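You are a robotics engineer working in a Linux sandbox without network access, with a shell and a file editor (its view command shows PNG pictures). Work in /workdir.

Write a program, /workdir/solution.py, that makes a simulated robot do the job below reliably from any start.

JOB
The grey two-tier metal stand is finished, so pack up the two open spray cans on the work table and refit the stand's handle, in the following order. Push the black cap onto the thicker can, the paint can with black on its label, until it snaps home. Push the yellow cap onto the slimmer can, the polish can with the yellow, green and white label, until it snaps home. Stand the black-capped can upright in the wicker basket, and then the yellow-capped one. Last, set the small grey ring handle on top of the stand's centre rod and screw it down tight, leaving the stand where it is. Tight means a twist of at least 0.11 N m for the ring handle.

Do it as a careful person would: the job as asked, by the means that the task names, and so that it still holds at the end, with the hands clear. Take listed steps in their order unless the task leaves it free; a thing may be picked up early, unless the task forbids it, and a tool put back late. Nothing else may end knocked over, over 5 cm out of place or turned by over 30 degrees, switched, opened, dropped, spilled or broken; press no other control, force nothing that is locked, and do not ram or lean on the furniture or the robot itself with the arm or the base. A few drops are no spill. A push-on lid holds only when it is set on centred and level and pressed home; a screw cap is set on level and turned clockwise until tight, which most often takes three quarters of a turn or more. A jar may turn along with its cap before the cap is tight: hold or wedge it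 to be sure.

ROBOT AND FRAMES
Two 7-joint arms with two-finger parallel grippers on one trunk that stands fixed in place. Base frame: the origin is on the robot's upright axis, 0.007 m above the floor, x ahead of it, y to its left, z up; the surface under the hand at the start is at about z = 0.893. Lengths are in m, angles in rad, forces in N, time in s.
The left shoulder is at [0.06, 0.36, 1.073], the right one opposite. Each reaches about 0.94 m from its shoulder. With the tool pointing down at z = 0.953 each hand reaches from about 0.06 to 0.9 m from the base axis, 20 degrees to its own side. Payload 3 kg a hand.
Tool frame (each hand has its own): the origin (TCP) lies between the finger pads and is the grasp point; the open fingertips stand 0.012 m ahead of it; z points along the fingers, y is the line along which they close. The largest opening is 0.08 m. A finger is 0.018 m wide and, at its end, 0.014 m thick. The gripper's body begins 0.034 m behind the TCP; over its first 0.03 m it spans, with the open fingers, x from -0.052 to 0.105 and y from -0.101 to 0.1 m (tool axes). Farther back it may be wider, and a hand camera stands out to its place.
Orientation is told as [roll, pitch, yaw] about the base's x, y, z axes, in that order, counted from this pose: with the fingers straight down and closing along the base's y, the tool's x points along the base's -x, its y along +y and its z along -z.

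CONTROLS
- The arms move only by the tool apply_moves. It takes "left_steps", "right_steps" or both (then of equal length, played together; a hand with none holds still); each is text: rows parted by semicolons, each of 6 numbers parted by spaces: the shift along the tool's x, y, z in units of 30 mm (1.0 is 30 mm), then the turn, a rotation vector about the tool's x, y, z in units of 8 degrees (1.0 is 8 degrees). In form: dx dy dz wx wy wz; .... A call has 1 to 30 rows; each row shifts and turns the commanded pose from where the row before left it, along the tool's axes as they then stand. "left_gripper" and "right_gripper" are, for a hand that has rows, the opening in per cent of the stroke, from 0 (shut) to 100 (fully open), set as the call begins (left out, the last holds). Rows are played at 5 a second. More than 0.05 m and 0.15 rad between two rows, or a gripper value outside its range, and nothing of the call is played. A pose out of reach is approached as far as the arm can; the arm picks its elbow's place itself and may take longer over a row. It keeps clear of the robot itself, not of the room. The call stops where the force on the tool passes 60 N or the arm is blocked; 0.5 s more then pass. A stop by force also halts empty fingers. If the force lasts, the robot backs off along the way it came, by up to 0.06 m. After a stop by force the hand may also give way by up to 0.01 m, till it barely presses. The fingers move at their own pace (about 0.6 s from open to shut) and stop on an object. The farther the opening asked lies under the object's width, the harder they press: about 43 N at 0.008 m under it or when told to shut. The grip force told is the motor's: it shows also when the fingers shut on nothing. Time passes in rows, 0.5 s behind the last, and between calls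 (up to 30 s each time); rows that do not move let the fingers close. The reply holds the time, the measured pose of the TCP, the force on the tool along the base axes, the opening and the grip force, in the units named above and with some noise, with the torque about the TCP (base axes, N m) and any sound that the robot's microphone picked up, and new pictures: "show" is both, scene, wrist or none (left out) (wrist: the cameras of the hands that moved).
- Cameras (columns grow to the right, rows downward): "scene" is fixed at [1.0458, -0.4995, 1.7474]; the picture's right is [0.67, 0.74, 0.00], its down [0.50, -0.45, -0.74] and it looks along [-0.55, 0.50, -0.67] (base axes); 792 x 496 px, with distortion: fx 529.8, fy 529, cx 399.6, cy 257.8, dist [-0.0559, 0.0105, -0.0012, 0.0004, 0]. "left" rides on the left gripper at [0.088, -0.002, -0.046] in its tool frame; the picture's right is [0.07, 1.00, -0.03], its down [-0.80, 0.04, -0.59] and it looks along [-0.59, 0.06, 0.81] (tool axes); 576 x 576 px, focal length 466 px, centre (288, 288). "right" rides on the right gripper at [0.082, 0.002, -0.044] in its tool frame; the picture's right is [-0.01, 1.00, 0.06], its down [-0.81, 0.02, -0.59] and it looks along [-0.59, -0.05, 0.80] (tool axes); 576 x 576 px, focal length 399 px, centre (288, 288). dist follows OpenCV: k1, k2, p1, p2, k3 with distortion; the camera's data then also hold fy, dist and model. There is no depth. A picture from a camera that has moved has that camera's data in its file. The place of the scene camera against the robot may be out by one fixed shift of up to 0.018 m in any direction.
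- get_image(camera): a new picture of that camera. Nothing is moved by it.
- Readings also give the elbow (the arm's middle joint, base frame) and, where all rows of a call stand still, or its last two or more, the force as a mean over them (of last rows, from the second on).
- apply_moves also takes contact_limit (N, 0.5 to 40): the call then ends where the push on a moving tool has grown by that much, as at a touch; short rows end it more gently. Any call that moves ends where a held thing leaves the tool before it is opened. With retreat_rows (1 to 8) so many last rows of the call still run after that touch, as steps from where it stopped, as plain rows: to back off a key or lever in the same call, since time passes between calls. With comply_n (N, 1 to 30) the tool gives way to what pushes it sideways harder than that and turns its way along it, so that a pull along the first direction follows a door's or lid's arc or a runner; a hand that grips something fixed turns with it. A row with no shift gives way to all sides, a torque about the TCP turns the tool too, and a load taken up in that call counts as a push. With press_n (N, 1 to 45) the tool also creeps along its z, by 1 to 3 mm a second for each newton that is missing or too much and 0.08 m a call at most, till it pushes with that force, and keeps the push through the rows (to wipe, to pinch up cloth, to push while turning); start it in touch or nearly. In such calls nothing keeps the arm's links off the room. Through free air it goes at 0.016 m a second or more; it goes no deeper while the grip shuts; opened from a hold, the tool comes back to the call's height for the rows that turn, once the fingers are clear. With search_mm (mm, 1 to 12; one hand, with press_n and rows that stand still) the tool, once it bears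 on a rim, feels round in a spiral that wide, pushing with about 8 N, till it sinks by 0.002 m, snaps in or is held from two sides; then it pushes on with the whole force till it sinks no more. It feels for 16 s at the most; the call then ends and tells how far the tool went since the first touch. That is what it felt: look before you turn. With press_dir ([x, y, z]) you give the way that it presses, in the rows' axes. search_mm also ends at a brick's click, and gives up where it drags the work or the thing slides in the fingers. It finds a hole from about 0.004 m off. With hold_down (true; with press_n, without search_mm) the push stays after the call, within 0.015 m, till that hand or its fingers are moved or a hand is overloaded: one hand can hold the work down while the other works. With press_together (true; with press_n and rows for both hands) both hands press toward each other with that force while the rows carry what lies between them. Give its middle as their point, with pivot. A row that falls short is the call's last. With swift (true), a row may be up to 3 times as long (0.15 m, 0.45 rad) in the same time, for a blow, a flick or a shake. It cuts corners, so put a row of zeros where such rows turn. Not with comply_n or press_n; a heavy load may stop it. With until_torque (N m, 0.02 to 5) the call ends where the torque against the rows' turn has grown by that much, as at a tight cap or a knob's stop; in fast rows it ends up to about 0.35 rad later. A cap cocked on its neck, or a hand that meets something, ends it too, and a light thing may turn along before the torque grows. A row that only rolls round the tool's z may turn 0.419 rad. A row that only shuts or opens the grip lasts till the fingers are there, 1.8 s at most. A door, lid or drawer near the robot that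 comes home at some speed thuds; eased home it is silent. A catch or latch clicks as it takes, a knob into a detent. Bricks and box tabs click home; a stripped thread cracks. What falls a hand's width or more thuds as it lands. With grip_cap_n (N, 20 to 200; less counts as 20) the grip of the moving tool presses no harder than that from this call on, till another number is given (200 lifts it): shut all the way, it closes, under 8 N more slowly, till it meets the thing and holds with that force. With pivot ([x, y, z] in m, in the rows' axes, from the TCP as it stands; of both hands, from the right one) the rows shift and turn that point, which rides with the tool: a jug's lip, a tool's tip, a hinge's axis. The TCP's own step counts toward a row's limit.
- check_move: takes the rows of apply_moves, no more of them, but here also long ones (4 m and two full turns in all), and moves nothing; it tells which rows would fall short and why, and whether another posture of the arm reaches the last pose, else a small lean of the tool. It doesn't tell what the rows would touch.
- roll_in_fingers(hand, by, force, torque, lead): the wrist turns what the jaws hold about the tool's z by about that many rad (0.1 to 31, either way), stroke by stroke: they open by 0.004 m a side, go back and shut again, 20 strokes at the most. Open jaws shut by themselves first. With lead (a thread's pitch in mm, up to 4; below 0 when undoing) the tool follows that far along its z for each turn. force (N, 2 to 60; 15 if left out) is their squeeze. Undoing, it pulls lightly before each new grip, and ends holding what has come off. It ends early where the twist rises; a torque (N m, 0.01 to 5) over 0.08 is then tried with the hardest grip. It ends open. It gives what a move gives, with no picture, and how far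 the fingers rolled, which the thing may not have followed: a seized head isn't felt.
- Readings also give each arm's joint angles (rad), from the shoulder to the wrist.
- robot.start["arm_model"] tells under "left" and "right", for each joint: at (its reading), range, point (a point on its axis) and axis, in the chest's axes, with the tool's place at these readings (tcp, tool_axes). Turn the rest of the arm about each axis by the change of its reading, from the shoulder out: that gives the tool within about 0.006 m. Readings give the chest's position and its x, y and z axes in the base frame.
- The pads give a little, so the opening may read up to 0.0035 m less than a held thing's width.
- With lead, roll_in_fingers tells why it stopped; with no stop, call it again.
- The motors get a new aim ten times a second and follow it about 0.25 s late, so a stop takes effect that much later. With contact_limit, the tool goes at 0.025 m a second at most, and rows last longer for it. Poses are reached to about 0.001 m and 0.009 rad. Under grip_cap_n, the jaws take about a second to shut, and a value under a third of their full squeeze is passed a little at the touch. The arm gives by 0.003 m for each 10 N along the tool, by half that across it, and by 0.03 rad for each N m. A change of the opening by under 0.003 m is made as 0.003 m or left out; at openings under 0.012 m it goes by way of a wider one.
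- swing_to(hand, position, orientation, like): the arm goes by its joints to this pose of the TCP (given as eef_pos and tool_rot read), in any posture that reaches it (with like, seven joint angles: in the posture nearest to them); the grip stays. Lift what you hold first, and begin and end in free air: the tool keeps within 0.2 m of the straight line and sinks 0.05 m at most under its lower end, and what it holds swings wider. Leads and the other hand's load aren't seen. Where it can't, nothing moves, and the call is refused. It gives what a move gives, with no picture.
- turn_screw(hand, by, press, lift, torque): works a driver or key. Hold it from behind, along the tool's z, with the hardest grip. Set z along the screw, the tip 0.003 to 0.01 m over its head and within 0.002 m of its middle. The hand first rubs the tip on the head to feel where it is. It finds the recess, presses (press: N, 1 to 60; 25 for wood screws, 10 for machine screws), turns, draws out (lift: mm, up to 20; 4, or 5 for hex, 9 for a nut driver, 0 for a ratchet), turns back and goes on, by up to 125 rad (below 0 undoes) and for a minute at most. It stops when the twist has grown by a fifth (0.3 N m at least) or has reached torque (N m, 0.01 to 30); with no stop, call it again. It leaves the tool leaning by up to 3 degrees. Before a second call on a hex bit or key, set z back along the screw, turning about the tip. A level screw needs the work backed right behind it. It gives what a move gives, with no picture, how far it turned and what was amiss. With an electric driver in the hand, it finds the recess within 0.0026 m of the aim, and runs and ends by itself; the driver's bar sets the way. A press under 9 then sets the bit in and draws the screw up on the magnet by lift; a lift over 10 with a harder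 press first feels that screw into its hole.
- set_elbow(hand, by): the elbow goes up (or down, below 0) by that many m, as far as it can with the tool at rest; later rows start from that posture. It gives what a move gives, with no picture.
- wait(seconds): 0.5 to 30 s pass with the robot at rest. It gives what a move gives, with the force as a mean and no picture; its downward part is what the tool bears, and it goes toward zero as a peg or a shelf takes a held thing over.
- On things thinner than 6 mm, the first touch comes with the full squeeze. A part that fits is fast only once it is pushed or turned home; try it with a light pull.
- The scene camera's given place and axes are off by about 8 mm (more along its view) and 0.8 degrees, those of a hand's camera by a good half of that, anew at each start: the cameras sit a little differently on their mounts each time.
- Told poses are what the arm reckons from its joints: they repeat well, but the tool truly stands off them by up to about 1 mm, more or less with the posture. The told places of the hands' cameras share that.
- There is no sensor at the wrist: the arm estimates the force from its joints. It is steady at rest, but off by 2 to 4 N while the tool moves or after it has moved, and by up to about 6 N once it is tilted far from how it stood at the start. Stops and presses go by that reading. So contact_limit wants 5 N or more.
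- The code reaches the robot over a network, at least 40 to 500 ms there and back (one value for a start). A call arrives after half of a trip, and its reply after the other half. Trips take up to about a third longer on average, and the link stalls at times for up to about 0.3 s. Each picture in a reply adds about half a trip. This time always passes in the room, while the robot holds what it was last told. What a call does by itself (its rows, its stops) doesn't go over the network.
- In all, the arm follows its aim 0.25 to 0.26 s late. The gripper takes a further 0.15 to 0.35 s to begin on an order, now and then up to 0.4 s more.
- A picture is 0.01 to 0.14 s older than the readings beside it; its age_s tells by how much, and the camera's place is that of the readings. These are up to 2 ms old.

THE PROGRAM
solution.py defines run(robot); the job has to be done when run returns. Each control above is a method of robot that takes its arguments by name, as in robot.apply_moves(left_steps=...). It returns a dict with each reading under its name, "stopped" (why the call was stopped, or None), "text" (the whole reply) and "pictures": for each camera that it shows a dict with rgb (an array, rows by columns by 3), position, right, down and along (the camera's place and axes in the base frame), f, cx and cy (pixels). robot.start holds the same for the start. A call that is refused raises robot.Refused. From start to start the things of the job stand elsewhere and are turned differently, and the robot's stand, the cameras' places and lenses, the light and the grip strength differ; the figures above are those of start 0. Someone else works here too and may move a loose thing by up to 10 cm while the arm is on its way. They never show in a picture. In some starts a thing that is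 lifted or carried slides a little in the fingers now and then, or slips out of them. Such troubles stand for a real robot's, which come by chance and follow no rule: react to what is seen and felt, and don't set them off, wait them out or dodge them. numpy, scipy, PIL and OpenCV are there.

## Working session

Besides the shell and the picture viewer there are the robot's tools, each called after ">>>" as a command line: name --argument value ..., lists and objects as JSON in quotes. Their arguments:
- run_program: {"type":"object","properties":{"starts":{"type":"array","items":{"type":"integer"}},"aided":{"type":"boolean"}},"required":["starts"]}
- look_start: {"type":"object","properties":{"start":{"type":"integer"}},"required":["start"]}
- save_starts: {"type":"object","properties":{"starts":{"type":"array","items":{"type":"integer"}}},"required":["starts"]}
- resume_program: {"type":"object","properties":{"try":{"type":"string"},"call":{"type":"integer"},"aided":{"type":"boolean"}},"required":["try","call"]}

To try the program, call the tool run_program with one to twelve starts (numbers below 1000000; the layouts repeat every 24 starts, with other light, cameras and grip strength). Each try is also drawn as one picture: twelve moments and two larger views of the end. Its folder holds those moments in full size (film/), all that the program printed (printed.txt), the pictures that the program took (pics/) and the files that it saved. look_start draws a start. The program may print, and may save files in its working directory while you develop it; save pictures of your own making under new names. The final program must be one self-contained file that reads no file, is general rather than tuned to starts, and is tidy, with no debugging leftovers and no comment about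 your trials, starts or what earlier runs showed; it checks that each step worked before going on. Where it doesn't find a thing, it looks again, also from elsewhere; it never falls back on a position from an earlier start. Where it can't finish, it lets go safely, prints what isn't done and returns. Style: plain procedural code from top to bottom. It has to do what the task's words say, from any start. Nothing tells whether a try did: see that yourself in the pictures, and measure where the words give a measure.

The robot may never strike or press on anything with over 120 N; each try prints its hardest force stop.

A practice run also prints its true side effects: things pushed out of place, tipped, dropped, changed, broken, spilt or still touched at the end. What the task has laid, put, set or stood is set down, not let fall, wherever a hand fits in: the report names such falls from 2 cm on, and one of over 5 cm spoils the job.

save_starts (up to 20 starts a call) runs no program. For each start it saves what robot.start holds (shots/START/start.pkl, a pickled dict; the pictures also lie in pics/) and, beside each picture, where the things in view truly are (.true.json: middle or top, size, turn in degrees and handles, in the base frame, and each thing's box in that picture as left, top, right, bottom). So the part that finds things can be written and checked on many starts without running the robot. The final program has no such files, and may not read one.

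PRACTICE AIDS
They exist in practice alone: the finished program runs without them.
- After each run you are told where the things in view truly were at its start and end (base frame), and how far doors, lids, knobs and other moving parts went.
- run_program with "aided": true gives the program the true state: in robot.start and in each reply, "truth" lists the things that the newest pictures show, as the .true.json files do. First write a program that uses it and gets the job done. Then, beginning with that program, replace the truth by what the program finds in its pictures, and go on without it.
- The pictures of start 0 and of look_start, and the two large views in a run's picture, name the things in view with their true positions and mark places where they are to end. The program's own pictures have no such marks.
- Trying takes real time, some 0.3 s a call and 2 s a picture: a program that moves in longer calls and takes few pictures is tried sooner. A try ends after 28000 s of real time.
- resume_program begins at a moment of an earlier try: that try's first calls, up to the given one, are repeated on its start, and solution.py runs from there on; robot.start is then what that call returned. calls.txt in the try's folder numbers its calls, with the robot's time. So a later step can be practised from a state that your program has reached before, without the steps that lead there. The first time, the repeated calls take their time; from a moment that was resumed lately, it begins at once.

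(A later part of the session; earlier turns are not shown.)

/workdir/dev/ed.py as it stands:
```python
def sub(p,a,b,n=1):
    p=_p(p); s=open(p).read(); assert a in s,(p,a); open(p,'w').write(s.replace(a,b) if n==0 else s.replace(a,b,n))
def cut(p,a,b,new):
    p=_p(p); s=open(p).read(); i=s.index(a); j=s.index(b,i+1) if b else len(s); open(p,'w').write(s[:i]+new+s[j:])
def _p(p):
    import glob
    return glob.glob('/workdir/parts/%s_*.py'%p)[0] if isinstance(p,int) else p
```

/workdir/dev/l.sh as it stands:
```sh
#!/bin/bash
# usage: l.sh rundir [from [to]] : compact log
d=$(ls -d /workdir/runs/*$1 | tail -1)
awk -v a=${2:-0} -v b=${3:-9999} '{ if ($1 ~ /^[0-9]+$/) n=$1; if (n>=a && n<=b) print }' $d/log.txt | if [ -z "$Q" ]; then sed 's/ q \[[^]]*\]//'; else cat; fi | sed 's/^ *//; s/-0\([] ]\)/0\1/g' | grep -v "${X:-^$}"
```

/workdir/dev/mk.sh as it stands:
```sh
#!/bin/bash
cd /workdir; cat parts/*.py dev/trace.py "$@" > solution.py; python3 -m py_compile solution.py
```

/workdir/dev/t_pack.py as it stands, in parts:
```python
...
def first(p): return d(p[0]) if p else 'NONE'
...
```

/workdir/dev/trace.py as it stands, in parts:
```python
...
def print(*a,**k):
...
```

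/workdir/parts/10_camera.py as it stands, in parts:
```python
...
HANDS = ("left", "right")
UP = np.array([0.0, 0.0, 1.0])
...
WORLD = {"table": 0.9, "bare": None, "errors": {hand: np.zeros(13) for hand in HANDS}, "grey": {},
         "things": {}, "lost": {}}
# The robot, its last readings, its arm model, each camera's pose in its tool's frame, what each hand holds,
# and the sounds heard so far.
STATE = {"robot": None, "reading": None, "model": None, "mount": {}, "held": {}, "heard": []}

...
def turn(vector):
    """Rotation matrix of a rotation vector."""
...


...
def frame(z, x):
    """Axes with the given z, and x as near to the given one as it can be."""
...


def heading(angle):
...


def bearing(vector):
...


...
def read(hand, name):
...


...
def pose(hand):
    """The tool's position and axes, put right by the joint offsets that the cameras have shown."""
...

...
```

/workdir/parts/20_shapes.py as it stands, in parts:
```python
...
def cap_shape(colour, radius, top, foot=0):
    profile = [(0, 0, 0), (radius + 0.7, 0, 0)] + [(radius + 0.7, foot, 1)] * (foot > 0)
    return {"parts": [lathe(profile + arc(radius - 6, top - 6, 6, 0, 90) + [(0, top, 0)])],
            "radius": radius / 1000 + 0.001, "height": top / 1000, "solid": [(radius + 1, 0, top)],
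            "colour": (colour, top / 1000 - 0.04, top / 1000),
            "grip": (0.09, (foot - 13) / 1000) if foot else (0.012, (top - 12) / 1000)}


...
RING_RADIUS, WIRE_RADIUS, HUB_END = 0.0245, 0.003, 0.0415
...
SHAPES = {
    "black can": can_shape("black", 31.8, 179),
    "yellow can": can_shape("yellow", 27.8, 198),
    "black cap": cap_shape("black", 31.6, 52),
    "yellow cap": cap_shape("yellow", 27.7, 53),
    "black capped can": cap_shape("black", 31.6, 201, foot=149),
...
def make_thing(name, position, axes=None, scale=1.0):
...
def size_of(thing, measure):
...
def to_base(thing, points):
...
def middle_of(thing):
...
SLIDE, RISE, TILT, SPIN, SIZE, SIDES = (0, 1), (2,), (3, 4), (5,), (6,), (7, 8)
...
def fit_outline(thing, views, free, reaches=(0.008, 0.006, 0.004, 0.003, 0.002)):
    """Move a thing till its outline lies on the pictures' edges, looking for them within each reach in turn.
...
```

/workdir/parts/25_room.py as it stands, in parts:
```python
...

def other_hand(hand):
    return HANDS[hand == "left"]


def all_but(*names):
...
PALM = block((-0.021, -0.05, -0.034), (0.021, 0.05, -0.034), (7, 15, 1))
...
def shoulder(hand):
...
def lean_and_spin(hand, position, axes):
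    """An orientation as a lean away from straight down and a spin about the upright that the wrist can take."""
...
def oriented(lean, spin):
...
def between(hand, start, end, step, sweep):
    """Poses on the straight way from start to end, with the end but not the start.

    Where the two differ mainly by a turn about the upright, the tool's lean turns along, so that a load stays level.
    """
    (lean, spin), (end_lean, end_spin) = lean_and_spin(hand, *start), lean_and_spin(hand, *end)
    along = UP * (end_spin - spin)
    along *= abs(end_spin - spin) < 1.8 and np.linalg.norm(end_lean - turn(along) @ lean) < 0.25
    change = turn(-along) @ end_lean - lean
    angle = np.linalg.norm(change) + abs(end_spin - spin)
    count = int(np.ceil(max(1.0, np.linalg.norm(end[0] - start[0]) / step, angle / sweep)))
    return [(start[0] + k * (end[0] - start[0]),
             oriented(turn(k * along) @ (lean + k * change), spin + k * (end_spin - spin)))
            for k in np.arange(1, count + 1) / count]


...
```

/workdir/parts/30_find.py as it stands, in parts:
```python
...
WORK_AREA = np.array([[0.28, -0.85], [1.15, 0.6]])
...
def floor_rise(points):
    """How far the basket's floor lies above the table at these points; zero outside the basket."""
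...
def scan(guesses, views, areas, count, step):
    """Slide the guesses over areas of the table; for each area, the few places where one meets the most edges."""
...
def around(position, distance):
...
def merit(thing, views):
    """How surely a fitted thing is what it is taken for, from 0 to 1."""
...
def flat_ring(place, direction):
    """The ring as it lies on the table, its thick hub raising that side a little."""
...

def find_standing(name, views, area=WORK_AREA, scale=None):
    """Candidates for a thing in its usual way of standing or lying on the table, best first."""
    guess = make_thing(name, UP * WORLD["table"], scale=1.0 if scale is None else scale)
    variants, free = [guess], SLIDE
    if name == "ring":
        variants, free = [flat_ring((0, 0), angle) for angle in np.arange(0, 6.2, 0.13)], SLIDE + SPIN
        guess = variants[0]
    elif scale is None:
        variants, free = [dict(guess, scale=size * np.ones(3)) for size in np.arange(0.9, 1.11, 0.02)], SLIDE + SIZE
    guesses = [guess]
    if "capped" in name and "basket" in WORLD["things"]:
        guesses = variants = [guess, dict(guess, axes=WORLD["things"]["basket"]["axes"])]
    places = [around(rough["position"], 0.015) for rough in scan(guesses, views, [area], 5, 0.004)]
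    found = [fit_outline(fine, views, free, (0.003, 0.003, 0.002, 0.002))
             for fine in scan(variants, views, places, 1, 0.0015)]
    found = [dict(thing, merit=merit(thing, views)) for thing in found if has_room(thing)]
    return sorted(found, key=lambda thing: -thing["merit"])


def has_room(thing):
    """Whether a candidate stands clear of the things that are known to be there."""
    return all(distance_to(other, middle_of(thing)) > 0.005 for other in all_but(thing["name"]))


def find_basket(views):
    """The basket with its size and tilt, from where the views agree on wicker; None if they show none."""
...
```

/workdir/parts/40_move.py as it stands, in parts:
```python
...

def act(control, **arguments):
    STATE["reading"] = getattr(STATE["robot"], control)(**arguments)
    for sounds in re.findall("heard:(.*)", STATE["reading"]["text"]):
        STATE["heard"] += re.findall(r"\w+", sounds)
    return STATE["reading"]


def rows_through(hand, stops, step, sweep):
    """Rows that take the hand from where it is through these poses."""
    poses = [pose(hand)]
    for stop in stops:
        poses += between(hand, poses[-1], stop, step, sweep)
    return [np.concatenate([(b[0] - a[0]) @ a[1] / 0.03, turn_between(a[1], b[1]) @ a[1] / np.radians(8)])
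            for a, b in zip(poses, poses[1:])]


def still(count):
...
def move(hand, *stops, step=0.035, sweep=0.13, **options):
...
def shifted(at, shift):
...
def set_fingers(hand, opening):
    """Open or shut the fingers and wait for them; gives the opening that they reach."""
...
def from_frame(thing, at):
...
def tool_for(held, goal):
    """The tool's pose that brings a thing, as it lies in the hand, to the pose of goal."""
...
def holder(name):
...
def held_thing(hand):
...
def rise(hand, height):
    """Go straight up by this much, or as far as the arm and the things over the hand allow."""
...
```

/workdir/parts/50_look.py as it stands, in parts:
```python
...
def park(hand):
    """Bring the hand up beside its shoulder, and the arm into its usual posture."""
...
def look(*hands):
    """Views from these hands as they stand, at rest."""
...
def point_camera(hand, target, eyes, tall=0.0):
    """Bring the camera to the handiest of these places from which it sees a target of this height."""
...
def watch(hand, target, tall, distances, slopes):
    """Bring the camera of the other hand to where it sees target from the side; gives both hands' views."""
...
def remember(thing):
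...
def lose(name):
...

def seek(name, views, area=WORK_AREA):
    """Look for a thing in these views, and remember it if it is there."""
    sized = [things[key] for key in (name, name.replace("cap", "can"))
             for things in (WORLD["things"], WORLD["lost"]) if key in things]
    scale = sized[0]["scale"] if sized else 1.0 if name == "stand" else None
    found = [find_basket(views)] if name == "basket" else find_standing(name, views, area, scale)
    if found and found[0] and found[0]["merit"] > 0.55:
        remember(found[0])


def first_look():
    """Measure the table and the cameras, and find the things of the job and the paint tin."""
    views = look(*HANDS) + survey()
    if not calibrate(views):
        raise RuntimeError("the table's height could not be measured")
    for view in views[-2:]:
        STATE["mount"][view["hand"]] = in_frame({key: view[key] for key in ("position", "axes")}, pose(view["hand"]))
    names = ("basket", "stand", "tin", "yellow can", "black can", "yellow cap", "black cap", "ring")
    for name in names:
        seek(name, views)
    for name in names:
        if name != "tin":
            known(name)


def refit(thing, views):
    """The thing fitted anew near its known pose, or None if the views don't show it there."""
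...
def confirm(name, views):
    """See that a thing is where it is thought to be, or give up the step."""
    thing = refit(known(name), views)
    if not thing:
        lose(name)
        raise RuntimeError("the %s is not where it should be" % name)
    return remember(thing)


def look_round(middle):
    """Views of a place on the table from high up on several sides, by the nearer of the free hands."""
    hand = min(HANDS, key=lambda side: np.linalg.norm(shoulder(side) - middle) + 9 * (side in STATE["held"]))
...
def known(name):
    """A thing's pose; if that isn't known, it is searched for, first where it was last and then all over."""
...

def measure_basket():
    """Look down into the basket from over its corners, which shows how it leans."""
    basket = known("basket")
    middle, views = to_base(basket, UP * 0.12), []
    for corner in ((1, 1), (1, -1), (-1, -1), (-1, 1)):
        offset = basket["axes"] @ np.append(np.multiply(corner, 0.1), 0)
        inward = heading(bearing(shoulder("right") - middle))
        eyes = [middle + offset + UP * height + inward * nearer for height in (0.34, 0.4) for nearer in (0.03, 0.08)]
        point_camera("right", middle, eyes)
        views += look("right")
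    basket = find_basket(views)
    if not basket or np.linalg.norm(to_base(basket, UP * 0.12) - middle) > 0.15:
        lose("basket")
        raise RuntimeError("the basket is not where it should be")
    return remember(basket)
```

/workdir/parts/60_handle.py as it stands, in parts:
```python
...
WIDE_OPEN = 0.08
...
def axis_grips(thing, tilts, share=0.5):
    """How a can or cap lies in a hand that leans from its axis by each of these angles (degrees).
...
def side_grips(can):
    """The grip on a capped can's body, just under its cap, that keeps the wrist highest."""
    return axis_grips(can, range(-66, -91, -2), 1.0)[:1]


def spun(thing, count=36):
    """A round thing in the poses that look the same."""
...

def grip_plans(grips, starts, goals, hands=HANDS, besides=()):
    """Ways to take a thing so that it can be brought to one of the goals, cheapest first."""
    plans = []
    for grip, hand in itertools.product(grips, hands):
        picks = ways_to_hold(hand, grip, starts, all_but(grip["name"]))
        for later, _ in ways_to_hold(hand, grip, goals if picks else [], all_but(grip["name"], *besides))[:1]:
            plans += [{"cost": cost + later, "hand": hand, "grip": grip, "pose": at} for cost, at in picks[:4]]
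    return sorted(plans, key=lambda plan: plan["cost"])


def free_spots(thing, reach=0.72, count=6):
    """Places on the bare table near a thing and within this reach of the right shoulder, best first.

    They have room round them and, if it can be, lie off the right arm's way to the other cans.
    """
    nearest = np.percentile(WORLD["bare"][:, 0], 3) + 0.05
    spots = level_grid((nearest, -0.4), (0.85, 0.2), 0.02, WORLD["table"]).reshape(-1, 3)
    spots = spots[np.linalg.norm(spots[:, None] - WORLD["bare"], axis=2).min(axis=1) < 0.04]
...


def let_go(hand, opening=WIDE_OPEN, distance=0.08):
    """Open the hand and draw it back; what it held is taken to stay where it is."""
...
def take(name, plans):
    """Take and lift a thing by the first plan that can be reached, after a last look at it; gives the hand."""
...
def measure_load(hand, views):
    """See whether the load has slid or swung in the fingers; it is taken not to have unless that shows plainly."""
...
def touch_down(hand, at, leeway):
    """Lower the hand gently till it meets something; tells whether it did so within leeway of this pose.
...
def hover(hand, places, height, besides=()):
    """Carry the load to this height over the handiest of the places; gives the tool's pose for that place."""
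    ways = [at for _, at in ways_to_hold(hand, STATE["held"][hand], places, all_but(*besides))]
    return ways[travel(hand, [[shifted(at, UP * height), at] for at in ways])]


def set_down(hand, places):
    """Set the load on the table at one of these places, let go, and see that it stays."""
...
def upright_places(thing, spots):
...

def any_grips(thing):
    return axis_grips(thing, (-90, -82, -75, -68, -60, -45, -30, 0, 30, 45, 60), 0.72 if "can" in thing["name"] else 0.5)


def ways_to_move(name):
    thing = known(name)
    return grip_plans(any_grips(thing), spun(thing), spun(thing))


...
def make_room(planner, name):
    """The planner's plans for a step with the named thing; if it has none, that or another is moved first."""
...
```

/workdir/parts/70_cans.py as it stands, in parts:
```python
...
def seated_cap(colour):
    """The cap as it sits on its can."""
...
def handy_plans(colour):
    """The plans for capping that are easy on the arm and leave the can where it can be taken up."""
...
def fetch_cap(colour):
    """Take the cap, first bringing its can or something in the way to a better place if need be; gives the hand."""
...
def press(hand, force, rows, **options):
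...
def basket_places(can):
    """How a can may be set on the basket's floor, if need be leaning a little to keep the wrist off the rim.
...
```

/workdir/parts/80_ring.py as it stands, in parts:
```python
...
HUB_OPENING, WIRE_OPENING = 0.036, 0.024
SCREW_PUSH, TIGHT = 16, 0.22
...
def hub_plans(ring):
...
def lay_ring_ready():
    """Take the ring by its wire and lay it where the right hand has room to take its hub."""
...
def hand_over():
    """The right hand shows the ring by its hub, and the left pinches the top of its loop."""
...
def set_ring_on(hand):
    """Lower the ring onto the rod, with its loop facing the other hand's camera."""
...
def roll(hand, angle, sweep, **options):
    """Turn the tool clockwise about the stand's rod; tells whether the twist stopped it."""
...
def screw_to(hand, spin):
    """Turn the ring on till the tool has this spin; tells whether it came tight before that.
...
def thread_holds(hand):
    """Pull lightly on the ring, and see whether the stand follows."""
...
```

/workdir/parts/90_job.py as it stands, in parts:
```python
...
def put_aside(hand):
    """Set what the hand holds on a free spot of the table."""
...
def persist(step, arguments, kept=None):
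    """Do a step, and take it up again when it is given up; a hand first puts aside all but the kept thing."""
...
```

```bash
cd /workdir/dev && cat > /tmp/e.py <<'EOF'
from ed import *
sub(10,'''# and the sounds heard so far.
STATE = {"robot": None, "reading": None, "model": None, "mount": {}, "held": {}, "heard": []}''','''# and the parts of the job that are done.
STATE = {"robot": None, "reading": None, "model": None, "mount": {}, "held": {}, "done": set()}''')
sub(20,'(foot - 13) / 1000','(foot - 3) / 1000')
sub(25,'''    along *= abs(end_spin - spin) < 1.8 and''','''    along *= abs(end_spin - spin) < LEVEL_TURN and''')
sub(25,'''def other_hand(''','''LEVEL_TURN = 1.8


def other_hand(''')
# ---- find
cut(30,'def find_standing(','def has_room(','''def toppled(thing, place, lean, direction):
    """A can or cap on the table with its middle over a place, leaning by an angle toward a direction."""
    axes, half = turn(UP * direction) @ turn([0, lean, 0]), size_of(thing, "height") / 2
    height = WORLD["table"] + half * abs(np.cos(lean)) + size_of(thing, "radius") * np.sin(lean)
    return dict(thing, position=np.append(place[:2], height) - half * axes[:, 2], axes=axes)


def flipped(thing):
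    return dict(thing, position=2 * middle_of(thing) - thing["position"], axes=thing["axes"] * [1, -1, -1])


def best_first(candidates, views):
    rated = [dict(thing, merit=merit(thing, views)) for thing in candidates if has_room(thing)]
    return sorted(rated, key=lambda thing: -thing["merit"])


def find_standing(name, views, area=WORK_AREA, scale=None):
    """Candidates for a thing in its usual way of standing or lying, best first."""
    guess = make_thing(name, UP * WORLD["table"], scale=1.0 if scale is None else scale)
    guesses, variants, free = [guess], [guess], SLIDE
    if name == "ring":
        variants, free = [flat_ring((0, 0), angle) for angle in np.arange(0, 6.2, 0.13)], SLIDE + SPIN
        guesses = variants[:1]
    elif scale is None:
        variants, free = [dict(guess, scale=size * np.ones(3)) for size in np.arange(0.9, 1.11, 0.02)], SLIDE + SIZE
    elif "can" in name and "basket" in WORLD["things"]:
        guesses = variants = [guess, dict(guess, axes=WORLD["things"]["basket"]["axes"])]
    places = [around(rough["position"], 0.015) for rough in scan(guesses, views, [area], 5, 0.004)]
    return best_first([fit_outline(fine, views, free, (0.003, 0.003, 0.002, 0.002))
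                       for fine in scan(variants, views, places, 1, 0.0015)], views)


def find_fallen(thing, views, area):
    """Candidates for a can or cap that lies on its side, or a cap that stands on its head, best first."""
    height = size_of(thing, "height")
    guesses = [toppled(thing, (0, 0), np.pi / 2, angle) for angle in np.arange(0, np.pi, min(0.2, 0.016 / height))]
    guesses += [toppled(thing, (0, 0), np.pi, 0.0)] * (height < 0.1)
    return best_first([fit_outline(way, views, SLIDE + SPIN, (0.008, 0.006, 0.004, 0.003, 0.002, 0.002))
                       for rough in scan(guesses, views, [area], 5, 0.005) for way in (rough, flipped(rough))], views)


''')
# ---- move
cut(40,'def act(','def rows_through(','''def act(control, **arguments):
    """Call one of the robot's controls, and note from its sounds whether a cap has snapped on or popped off."""
    STATE["reading"] = getattr(STATE["robot"], control)(**arguments)
    sounds = re.findall("snap|pop", " ".join(re.findall("heard:(.*)", STATE["reading"]["text"])))
    if sounds:
        tool = pose("left" if "left_steps" in arguments else arguments.get("hand", "right"))[0]
        things = [*WORLD["things"].values(), *WORLD["lost"].values(), *map(held_thing, STATE["held"])]
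        can = min(things, key=lambda thing: np.linalg.norm(middle_of(thing) - tool) + 9 * ("can" not in thing["name"]))
        part = {can["name"].split()[0] + " cap"}
        STATE["done"] = STATE["done"] | part if sounds[-1] == "snap" else STATE["done"] - part
    return STATE["reading"]


''')
# ---- look
cut(50,'def seek(','def first_look(','''def candidates(name, views, area):
    """Where the views seem to show a thing, best first. One that has been lost may also have fallen over."""
    sized = [thing for thing in [*WORLD["lost"].values(), *all_but()] if thing["name"].split()[0] == name.split()[0]]
    scale = sized[0]["scale"] if sized else 1.0 if name == "stand" else None
    found = find_standing(name, views, area, scale)
    if "colour" in SHAPES[name] and WORLD["lost"] and sized and not (found and found[0]["merit"] > 0.85):
        found += find_fallen(make_thing(name, np.zeros(3), scale=scale), views, area)
    return found


def seek(name, views, area=WORK_AREA):
    """Look for a thing in these views, and remember it if it is there."""
    found = [find_basket(views)] if name == "basket" else candidates(name, views, area)
    cap = name.replace("capped can", "cap")
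    if cap != name and cap not in STATE["done"]:
        found += candidates(name.replace("capped ", ""), views, area)
    found = [thing for thing in found if thing and thing["merit"] > 0.55]
    if found and remember(max(found, key=lambda thing: thing["merit"]))["name"] != name:
        WORLD["lost"][cap] = dict(WORLD["lost"].pop(name), name=cap)
        raise RuntimeError("the %s has come off its can" % cap)


''')
sub(50,'''    thing = refit(known(name), views)
    if not thing:
        lose(name)
        raise RuntimeError("the %s is not where it should be" % name)
''','''    thing = refit(known(name), views)
    if not thing:
        lose(name)
        raise RuntimeError("the %s is not where it should be" % name)
    other_way = refit(flipped(thing), views) if name.endswith("cap") else None
    if other_way and other_way["merit"] > thing["merit"] + 0.1:
        remember(other_way)
        raise RuntimeError("the %s lies the other way round" % name)
''')
cut(50,'def measure_basket(','','''def measure_basket():
    """Look down into the basket from over its corners, which shows how it leans; gives these views."""
    basket = known("basket")
    middle, views = to_base(basket, UP * 0.12), []
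    park("left")
    for corner in ((1, 1), (1, -1), (-1, -1), (-1, 1)):
        offset = basket["axes"] @ np.append(np.multiply(corner, 0.1), 0)
        inward = heading(bearing(shoulder("right") - middle))
        eyes = [middle + offset + UP * height + inward * nearer for height in (0.34, 0.4) for nearer in (0.03, 0.08)]
        point_camera("right", middle, eyes)
        views += look("right")
    basket = find_basket(views)
    if not basket or np.linalg.norm(to_base(basket, UP * 0.12) - middle) > 0.15:
        lose("basket")
        raise RuntimeError("the basket is not where it should be")
    remember(dict(basket, fresh=True))
    return views


''')
# ---- handle
sub(60,'''    """The grip on a capped can's body, just under its cap, that keeps the wrist highest."""
    return axis_grips(can, range(-66, -91, -2), 1.0)[:1]''','''    """The grip on a capped can that keeps the wrist highest.

    The pads hold the body, since a cap held alone is easily levered off. They reach over the cap's edge, so that
    they don't catch under it.
    """
    return axis_grips(can, range(-66, -91, -2), 1.0)[:1]''')
cut(60,'def grip_plans(','def free_spots(','''def carrying_costs(hand, starts, ways):
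    """The cost of each way to hold a load when coming from each start: a long turn tips the load of a leaning tool."""
    spins, ends = ([lean_and_spin(hand, *at)[1] for at in poses] for poses in (starts, [at for _, at in ways]))
    turns, lean = np.abs(np.subtract.outer(spins, ends)), np.linalg.norm(lean_and_spin(hand, *starts[0])[0])
    return [cost for cost, _ in ways] + 0.1 * turns + 2 * lean ** 2 * (turns > LEVEL_TURN - 0.05)


def grip_plans(grips, starts, goals, hands=HANDS, gone=(), met=()):
    """Ways to take a thing so that it can be brought to one of the goals, cheapest first.

    Things that will be gone by then are in nobody's way, nor are those that the load is to meet at its goal.
    """
    plans = []
    for grip, hand in itertools.product(grips, hands):
        picks = ways_to_hold(hand, grip, starts, all_but(grip["name"], *gone))
        ways = ways_to_hold(hand, grip, goals if picks else [], all_but(grip["name"], *gone, *met))
        if ways:
            later = carrying_costs(hand, [at for _, at in picks], ways).min(axis=1)
            some = [{"cost": cost + more, "hand": hand, "grip": grip, "pose": at} for (cost, at), more in zip(picks, later)]
            plans += sorted(some, key=lambda plan: plan["cost"])[:3]
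    return sorted(plans, key=lambda plan: plan["cost"])


''')
sub(60,'''    ways = [at for _, at in ways_to_hold(hand, STATE["held"][hand], places, all_but(*besides))]
''','''    ways = ways_to_hold(hand, STATE["held"][hand], places, all_but(*besides))
    ways = [ways[k][1] for k in np.argsort(carrying_costs(hand, [pose(hand)], ways)[0])]
''')
cut(60,'def any_grips(','def ways_to_move(','''def any_grips(thing):
    if "capped" in thing["name"]:
        return side_grips(thing)
    tilts = (-90, -82, -75, -68, -60, -45, -30, 0, 30, 45, 60)
    return axis_grips(thing, tilts, 0.72 if "can" in thing["name"] else 0.5)


''')
open(_p(60),'a').write('''def righting_plans(name):
    """Plans, each with its "places", to stand a fallen thing up, or to lay a cap on its side that is on its head."""
    thing = known(name)
    spots = free_spots(thing, count=3)
    tilts, places = (-90, -82, -75, -60, -45, 45, 60), upright_places(thing, spots)
    if thing["axes"][2, 2] < -0.7:
        tilts = (-150, -135, -120, 120, 135, 150)
        places = [way for spot in spots for angle in np.arange(0, 6.2, np.pi / 6)
                  for way in spun(toppled(thing, spot, np.pi / 2, angle), 2)]
    level = dict(thing, axes=frame(thing["axes"][:, 2], [0.01, 0, 1]))
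    return [dict(plan, places=places) for plan in grip_plans(axis_grips(thing, tilts, 0.48), spun(level), places)]


def stand_up(name):
    """Find a can or cap, and stand it upright if it isn't."""
    for _ in range(3):
        if known(name)["axes"][2, 2] > 0.97:
            return
        plans = make_room(lambda: righting_plans(name), name)
        set_down(take(name, plans), plans[0]["places"])
    raise RuntimeError("the %s does not stay upright" % name)


''') if (_p:=__import__('ed')._p) else None
EOF
sed -i 's/^from ed import \*/from ed import *\nfrom ed import _p/; s/ if (_p:=__import__(.ed.)._p) else None//' /tmp/e.py
cat >> /tmp/e.py <<'EOF'
# ---- cans
cut(70,'def seated_cap(','def handy_plans(','''def seated_cap(colour):
    """The cap as it sits on its can."""
    can = known(colour + " can")
    rise_to_seat = SHAPES[colour + " capped can"]["height"] - SHAPES[colour + " cap"]["height"]
    return make_thing(colour + " cap", to_base(can, UP * rise_to_seat), can["axes"], can["scale"])


def capping_plans(colour):
    cap, over = known(colour + " cap"), seated_cap(colour)
    over["position"] += UP * 0.04
    return grip_plans(axis_grips(cap, (0, 15, 30, -30, -45, -60), 0.45), spun(cap), spun(over), met=(colour + " can",))


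def packing_plans(can, limit, gone=()):
    """The right hand's plans, up to some cost, for bringing a capped can into the basket."""
    plans = grip_plans(side_grips(can), spun(can), basket_places(can), ("right",), gone)
    return [plan for plan in plans if plan["cost"] < limit]


''')
cut(70,'def handy_plans(','def fetch_cap(','''def handy_plans(colour):
    """The plans for capping that are easy on the arm and leave the can where it can be taken up."""
    plans = [plan for plan in capping_plans(colour) if plan["cost"] < 2.2]
    can = dict(known(colour + " can"), name=colour + " capped can")
    gone = (colour + " can", "black cap", "yellow cap", "black capped can")
    return plans if plans and (floor_rise(can["position"]) or packing_plans(can, 3.6, gone)) else []


''')
sub(70,'''        known(name)
    plans = make_room''','''        stand_up(name)
    plans = make_room''')
sub(70,'''    at = tool_for(STATE["held"][hand], dict(seated_cap(colour), axes=frame(UP, held_thing(hand)["axes"][:, 0])))
''','''    at = tool_for(STATE["held"][hand], spun_like(seated_cap(colour), held_thing(hand)))
''')
sub(60,'''def ways_to_hold(''','''def spun_like(thing, other):
    return dict(thing, axes=frame(thing["axes"][:, 2], other["axes"][:, 0]))


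def ways_to_hold(''')
sub(70,'''    STATE["heard"] = []
''','')
sub(70,'''    if "pop" in STATE["heard"]:
        STATE["heard"] = []
''','')
sub(70,'"snap" not in STATE["heard"]','colour + " cap" not in STATE["done"]',0)
sub(70,'''    can = known(colour + " capped can")
    plans = [(cost''','''    stand_up(colour + " capped can")
    can = known(colour + " capped can")
    plans = [(cost''')
s=open(_p(70)).read(); i=s.rindex('def packing_plans(name)')
open(_p(70),'w').write(s[:i]+'''def set_in_basket(colour):
    name, hand = colour + " capped can", "right"
    if not known("basket").get("fresh"):
        measure_basket()
    known("basket")["fresh"] = False
    take(name, make_room(lambda: packing_plans(known(name), 4.6), name) or packing_plans(known(name), np.inf))
    goal = from_frame(STATE["held"][hand], hover(hand, basket_places(STATE["held"][hand]), 0.1))
    if colour + " cap" not in STATE["done"]:
        raise RuntimeError("the %s cap has come loose" % colour)
    can = measure_load(hand, watch(hand, middle_of(held_thing(hand)), 0.2, (0.42, 0.5, 0.58, 0.66), (0.4, 0.7))[:1])
    if not touch_down(hand, tool_for(STATE["held"][hand], spun_like(goal, can)), 0.015):
        rise(hand, 0.1)
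        raise RuntimeError("the %s did not come to stand on the basket's floor" % name)
    let_go(hand)
    remember(dict(goal, axes=known("basket")["axes"]))
    rise(hand, 0.12)


def check_basket():
    """See which cans stand upright in the basket."""
    views = measure_basket()
    for colour in ("black", "yellow"):
        name = colour + " capped can"
        STATE["done"].discard(colour + " can")
        if name in WORLD["things"] and floor_rise(known(name)["position"]):
            can = fit_outline(known(name), views, SLIDE, (0.015, 0.012, 0.008, 0.006))
            can = fit_outline(can, views, SLIDE + RISE + TILT)
            if merit(remember(can), views) < 0.5:
                lose(name)
            if floor_rise(known(name)["position"]) and known(name)["axes"][2, 2] > 0.97:
                STATE["done"].add(colour + " can")


def pack_can(colour):
    name = colour + " capped can"
    stand_up(name)
    if not floor_rise(known(name)["position"]):
        set_in_basket(colour)
    check_basket()
    if colour + " can" not in STATE["done"]:
        raise RuntimeError("the %s does not stand in the basket" % name)


''')
# ---- ring
sub(80,'SCREW_PUSH, TIGHT = 16, 0.22\n','SCREW_PUSH, TIGHT = 42, 0.25\n')
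cut(80,'def screw_to(','def thread_holds(','''def screw_to(hand, spin):
    """Turn the ring on till the tool has this spin; tells whether it came tight before that.

    The push keeps the light stand from turning along. One rise of the twist may be noise; three in a row are not.
    """
    rises = 0
    for _ in range(12):
        remaining = lean_and_spin(hand, *pose(hand))[1] - spin
        if rises == 3 or (remaining < 0.05 and not rises):
            break
        press(hand, SCREW_PUSH, still(5))
        angle, sweep = (0.14, 0.02) if rises else (remaining, 0.112)
        rises = rises + 1 if roll(hand, angle, sweep, press_n=SCREW_PUSH, until_torque=TIGHT) else 0
    press(hand, 1, still(8))
    return rises == 3


''')
cut(80,'def screw_ring(','','''def start_thread(hand):
    """Give the ring its first part of a turn, and let go of it once it holds."""
    press(hand, 12, still(4))
    roll(hand, 1.3, 0.1, press_n=12)
    press(hand, 1, still(6))
    if not thread_holds(hand):
        rise(hand, 0.03)
        raise RuntimeError("the ring's thread did not take")
    del STATE["held"][hand]
    set_fingers(hand, WIDE_OPEN)


def screw_ring(hand):
    """Screw the ring down in half turns, with the fingers across its loop and the palm on top of it."""
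    spin, stand = lean_and_spin(hand, *pose(hand))[1] + np.pi / 2, known("stand")
    middle = to_base(stand, UP * (SHAPES["stand"]["height"] + HUB_END + RING_RADIUS + WIRE_RADIUS + PALM[0, 2]))
    for stroke in range(10):
        at = (middle, oriented([0, 0, 0], spin + np.pi / 2 * (stroke > 0)))
        move(hand, (pose(hand)[0] + UP * 0.004, pose(hand)[1]), shifted(at, UP * 0.008), sweep=0.14)
        if not touch_down(hand, at, 0.012) or abs(set_fingers(hand, 0.0) - 2 * (RING_RADIUS + WIRE_RADIUS)) > 0.008:
            break
        middle = np.append(middle[:2], pose(hand)[0][2])
        if screw_to(hand, spin - np.pi / 2):
            STATE["done"].add("ring")
            break
        set_fingers(hand, WIDE_OPEN)
    let_go(hand, distance=0.09)
    if "ring" not in STATE["done"]:
        raise LookupError("the ring did not come tight")


def fit_ring():
    if not holder("ring"):
        if not any(plan["cost"] < 2.0 for plan in hub_plans(known("ring"))):
            lay_ring_ready()
        take("ring", hub_plans(known("ring")))
    if holder("ring") == "right":
        hand_over()
    set_ring_on("left")
    start_thread("left")
    screw_ring("left")


''')
cut(90,'def persist(','','''def let_go_safely():
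    """Set down what the hands still hold, if need be right where they are, and bring them clear."""
    for hand in HANDS:
        for step in (put_aside, lower_and_let_go, park):
            if hand in STATE["held"] or step is park:
                try:
                    step(hand)
                except (RuntimeError, LookupError, STATE["robot"].Refused) as trouble:
                    print("While clearing the %s hand: %s." % (hand, trouble))


# The parts of the job in their order: name, what it asks, and the step that does it with its arguments.
JOB = [("look", "find the things on the table", first_look),
       ("black cap", "push the black cap onto the paint can", cap_can, "black"),
       ("yellow cap", "push the yellow cap onto the polish can", cap_can, "yellow"),
       ("black can", "stand the black-capped can in the basket", pack_can, "black"),
       ("yellow can", "stand the yellow-capped can in the basket", pack_can, "yellow"),
       ("ring", "screw the ring handle onto the stand", fit_ring)]


def parts_left():
    return [part for part in JOB if part[0] not in STATE["done"]]


def run(robot):
    STATE.update(robot=robot, reading=robot.start)
    STATE["model"] = {hand: {key: np.array(value) for key, value in robot.start["arm_model"][hand].items()}
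                      for hand in HANDS}
    tries = []
    while parts_left() and tries.count(parts_left()[0]) < 8:
        tries.append(parts_left()[0])
        name, _, step, *arguments = tries[-1]
        try:
            for hand, load in list(STATE["held"].items()):
                if load["name"] != name or "can" in name or load["opening"] == WIRE_OPENING:
                    put_aside(hand)
            step(*arguments)
        except (RuntimeError, robot.Refused) as trouble:
            print("Trying again, since %s." % trouble)
        except LookupError as trouble:
            print("Giving up, since %s." % trouble)
            break
    let_go_safely()
    for part in parts_left():
        print("Not done: %s." % part[1])
''')
sub(90,'''def let_go_safely(''','''def lower_and_let_go(hand):
    position, axes = pose(hand)
    move(hand, (np.append(position[:2], WORLD["table"] + 0.012), axes), step=0.005, contact_limit=6)
    let_go(hand)


def let_go_safely(''')
sub(50,'''        if name != "tin":
            known(name)
''','''        if name != "tin":
            known(name)
    STATE["done"].add("look")
''')
EOF
PYTHONPATH=. python3 /tmp/e.py && cd .. && dev/mk.sh && cat dev/t_pack.py | head -50; dev/l.sh 027_start52 | grep -B7 -m1 PRINT | cut -c1-140
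```

```text
from t_plan import *
def first(p): return d(p[0]) if p else 'NONE'
S=[]
def ftake(name,plans):
    S.append('%s:%s'%(name[0]+name[-3:],first(plans))); 
    if not plans: raise RuntimeError
    STATE['held'][plans[0]['hand']]=plans[0]['grip']; del WORLD['things'][name]; return plans[0]['hand']
def fset(h,pl):
    g=STATE['held'].pop(h); th=remember(from_frame(g,ways_to_hold(h,g,pl,all_but())[0][1])); S.append('->'+str(np.round(th['position'][:2],2)))
data.take=ftake; data.set_down=fset
def seq():
    TH=WORLD['things']
    for c in('black','yellow'):
        STATE['held'].pop(fetch_cap(c)); remember(dict(TH.pop(c+' can'),name=c+' capped can'))
    for c in('black','yellow'):
        can=TH[c+' capped can']; g=side_grips(can)[0]
        w=ways_to_hold('right',g,basket_places(can),all_but(can['name']))
        picks=ways_to_hold('right',g,spun(can),all_but(can['name']))
        S.append('| pick '+('%.1f'%(picks[0][0]) if picks else '--')+' put %.1f'%w[0][0])
        remember(from_frame(g,w[0][1]))
    S.append('| hub '+first(hub_plans(TH['ring'])))
    if not any(plan["cost"] < 2.0 for plan in hub_plans(known("ring"))): lay_ring_ready()
if __name__=='__main__':
  for i in eval(sys.argv[1]):
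    T=world(i); S.clear(); t=time.time()
    try: seq()
    except RuntimeError: pass
    print('%2d'%i,*S,'%.1fs'%(time.time()-t),flush=True)
89 t209 look<watch<set_cap_on r [685 9 1140] [5 -37 51] F [0 -3 0] Tz0.12 w79.9
measure_load: [-12.1 0.0 21.0] sup 0 | yellow cap [787 168 1115] m-1.00 s0.902 err[0.0 -1.1 2.1] tilt 0.3/1 
remember: yellow can [786 167 891] m0.83 s0.909 err[-0.9 -0.9 0.5] tilt 0.0/0 
90 t213 go<set_cap_on<cap_can l [787 167 1107] [0 30 -120] F [-2 0 1] Tz-0.01 w52.7
91 t216 touch_down<set_cap_on<cap_can l [786 168 1089] [0 30 -120] F [0 -1 1] Tz0.08 w52.9 left hand out of reach, approached as far as the 
92 t220 touch_down<set_cap_on<cap_can l [786 168 1084] [0 30 -120] F [-1 0 1] Tz-0.07 w52.9
93 t222 rise<set_cap_on<cap_can l [786 167 1144] [0 30 -120] F [-1 0 -2] Tz0.01 w52.9
PRINT Trying again, since the yellow cap did not go onto its can.
```

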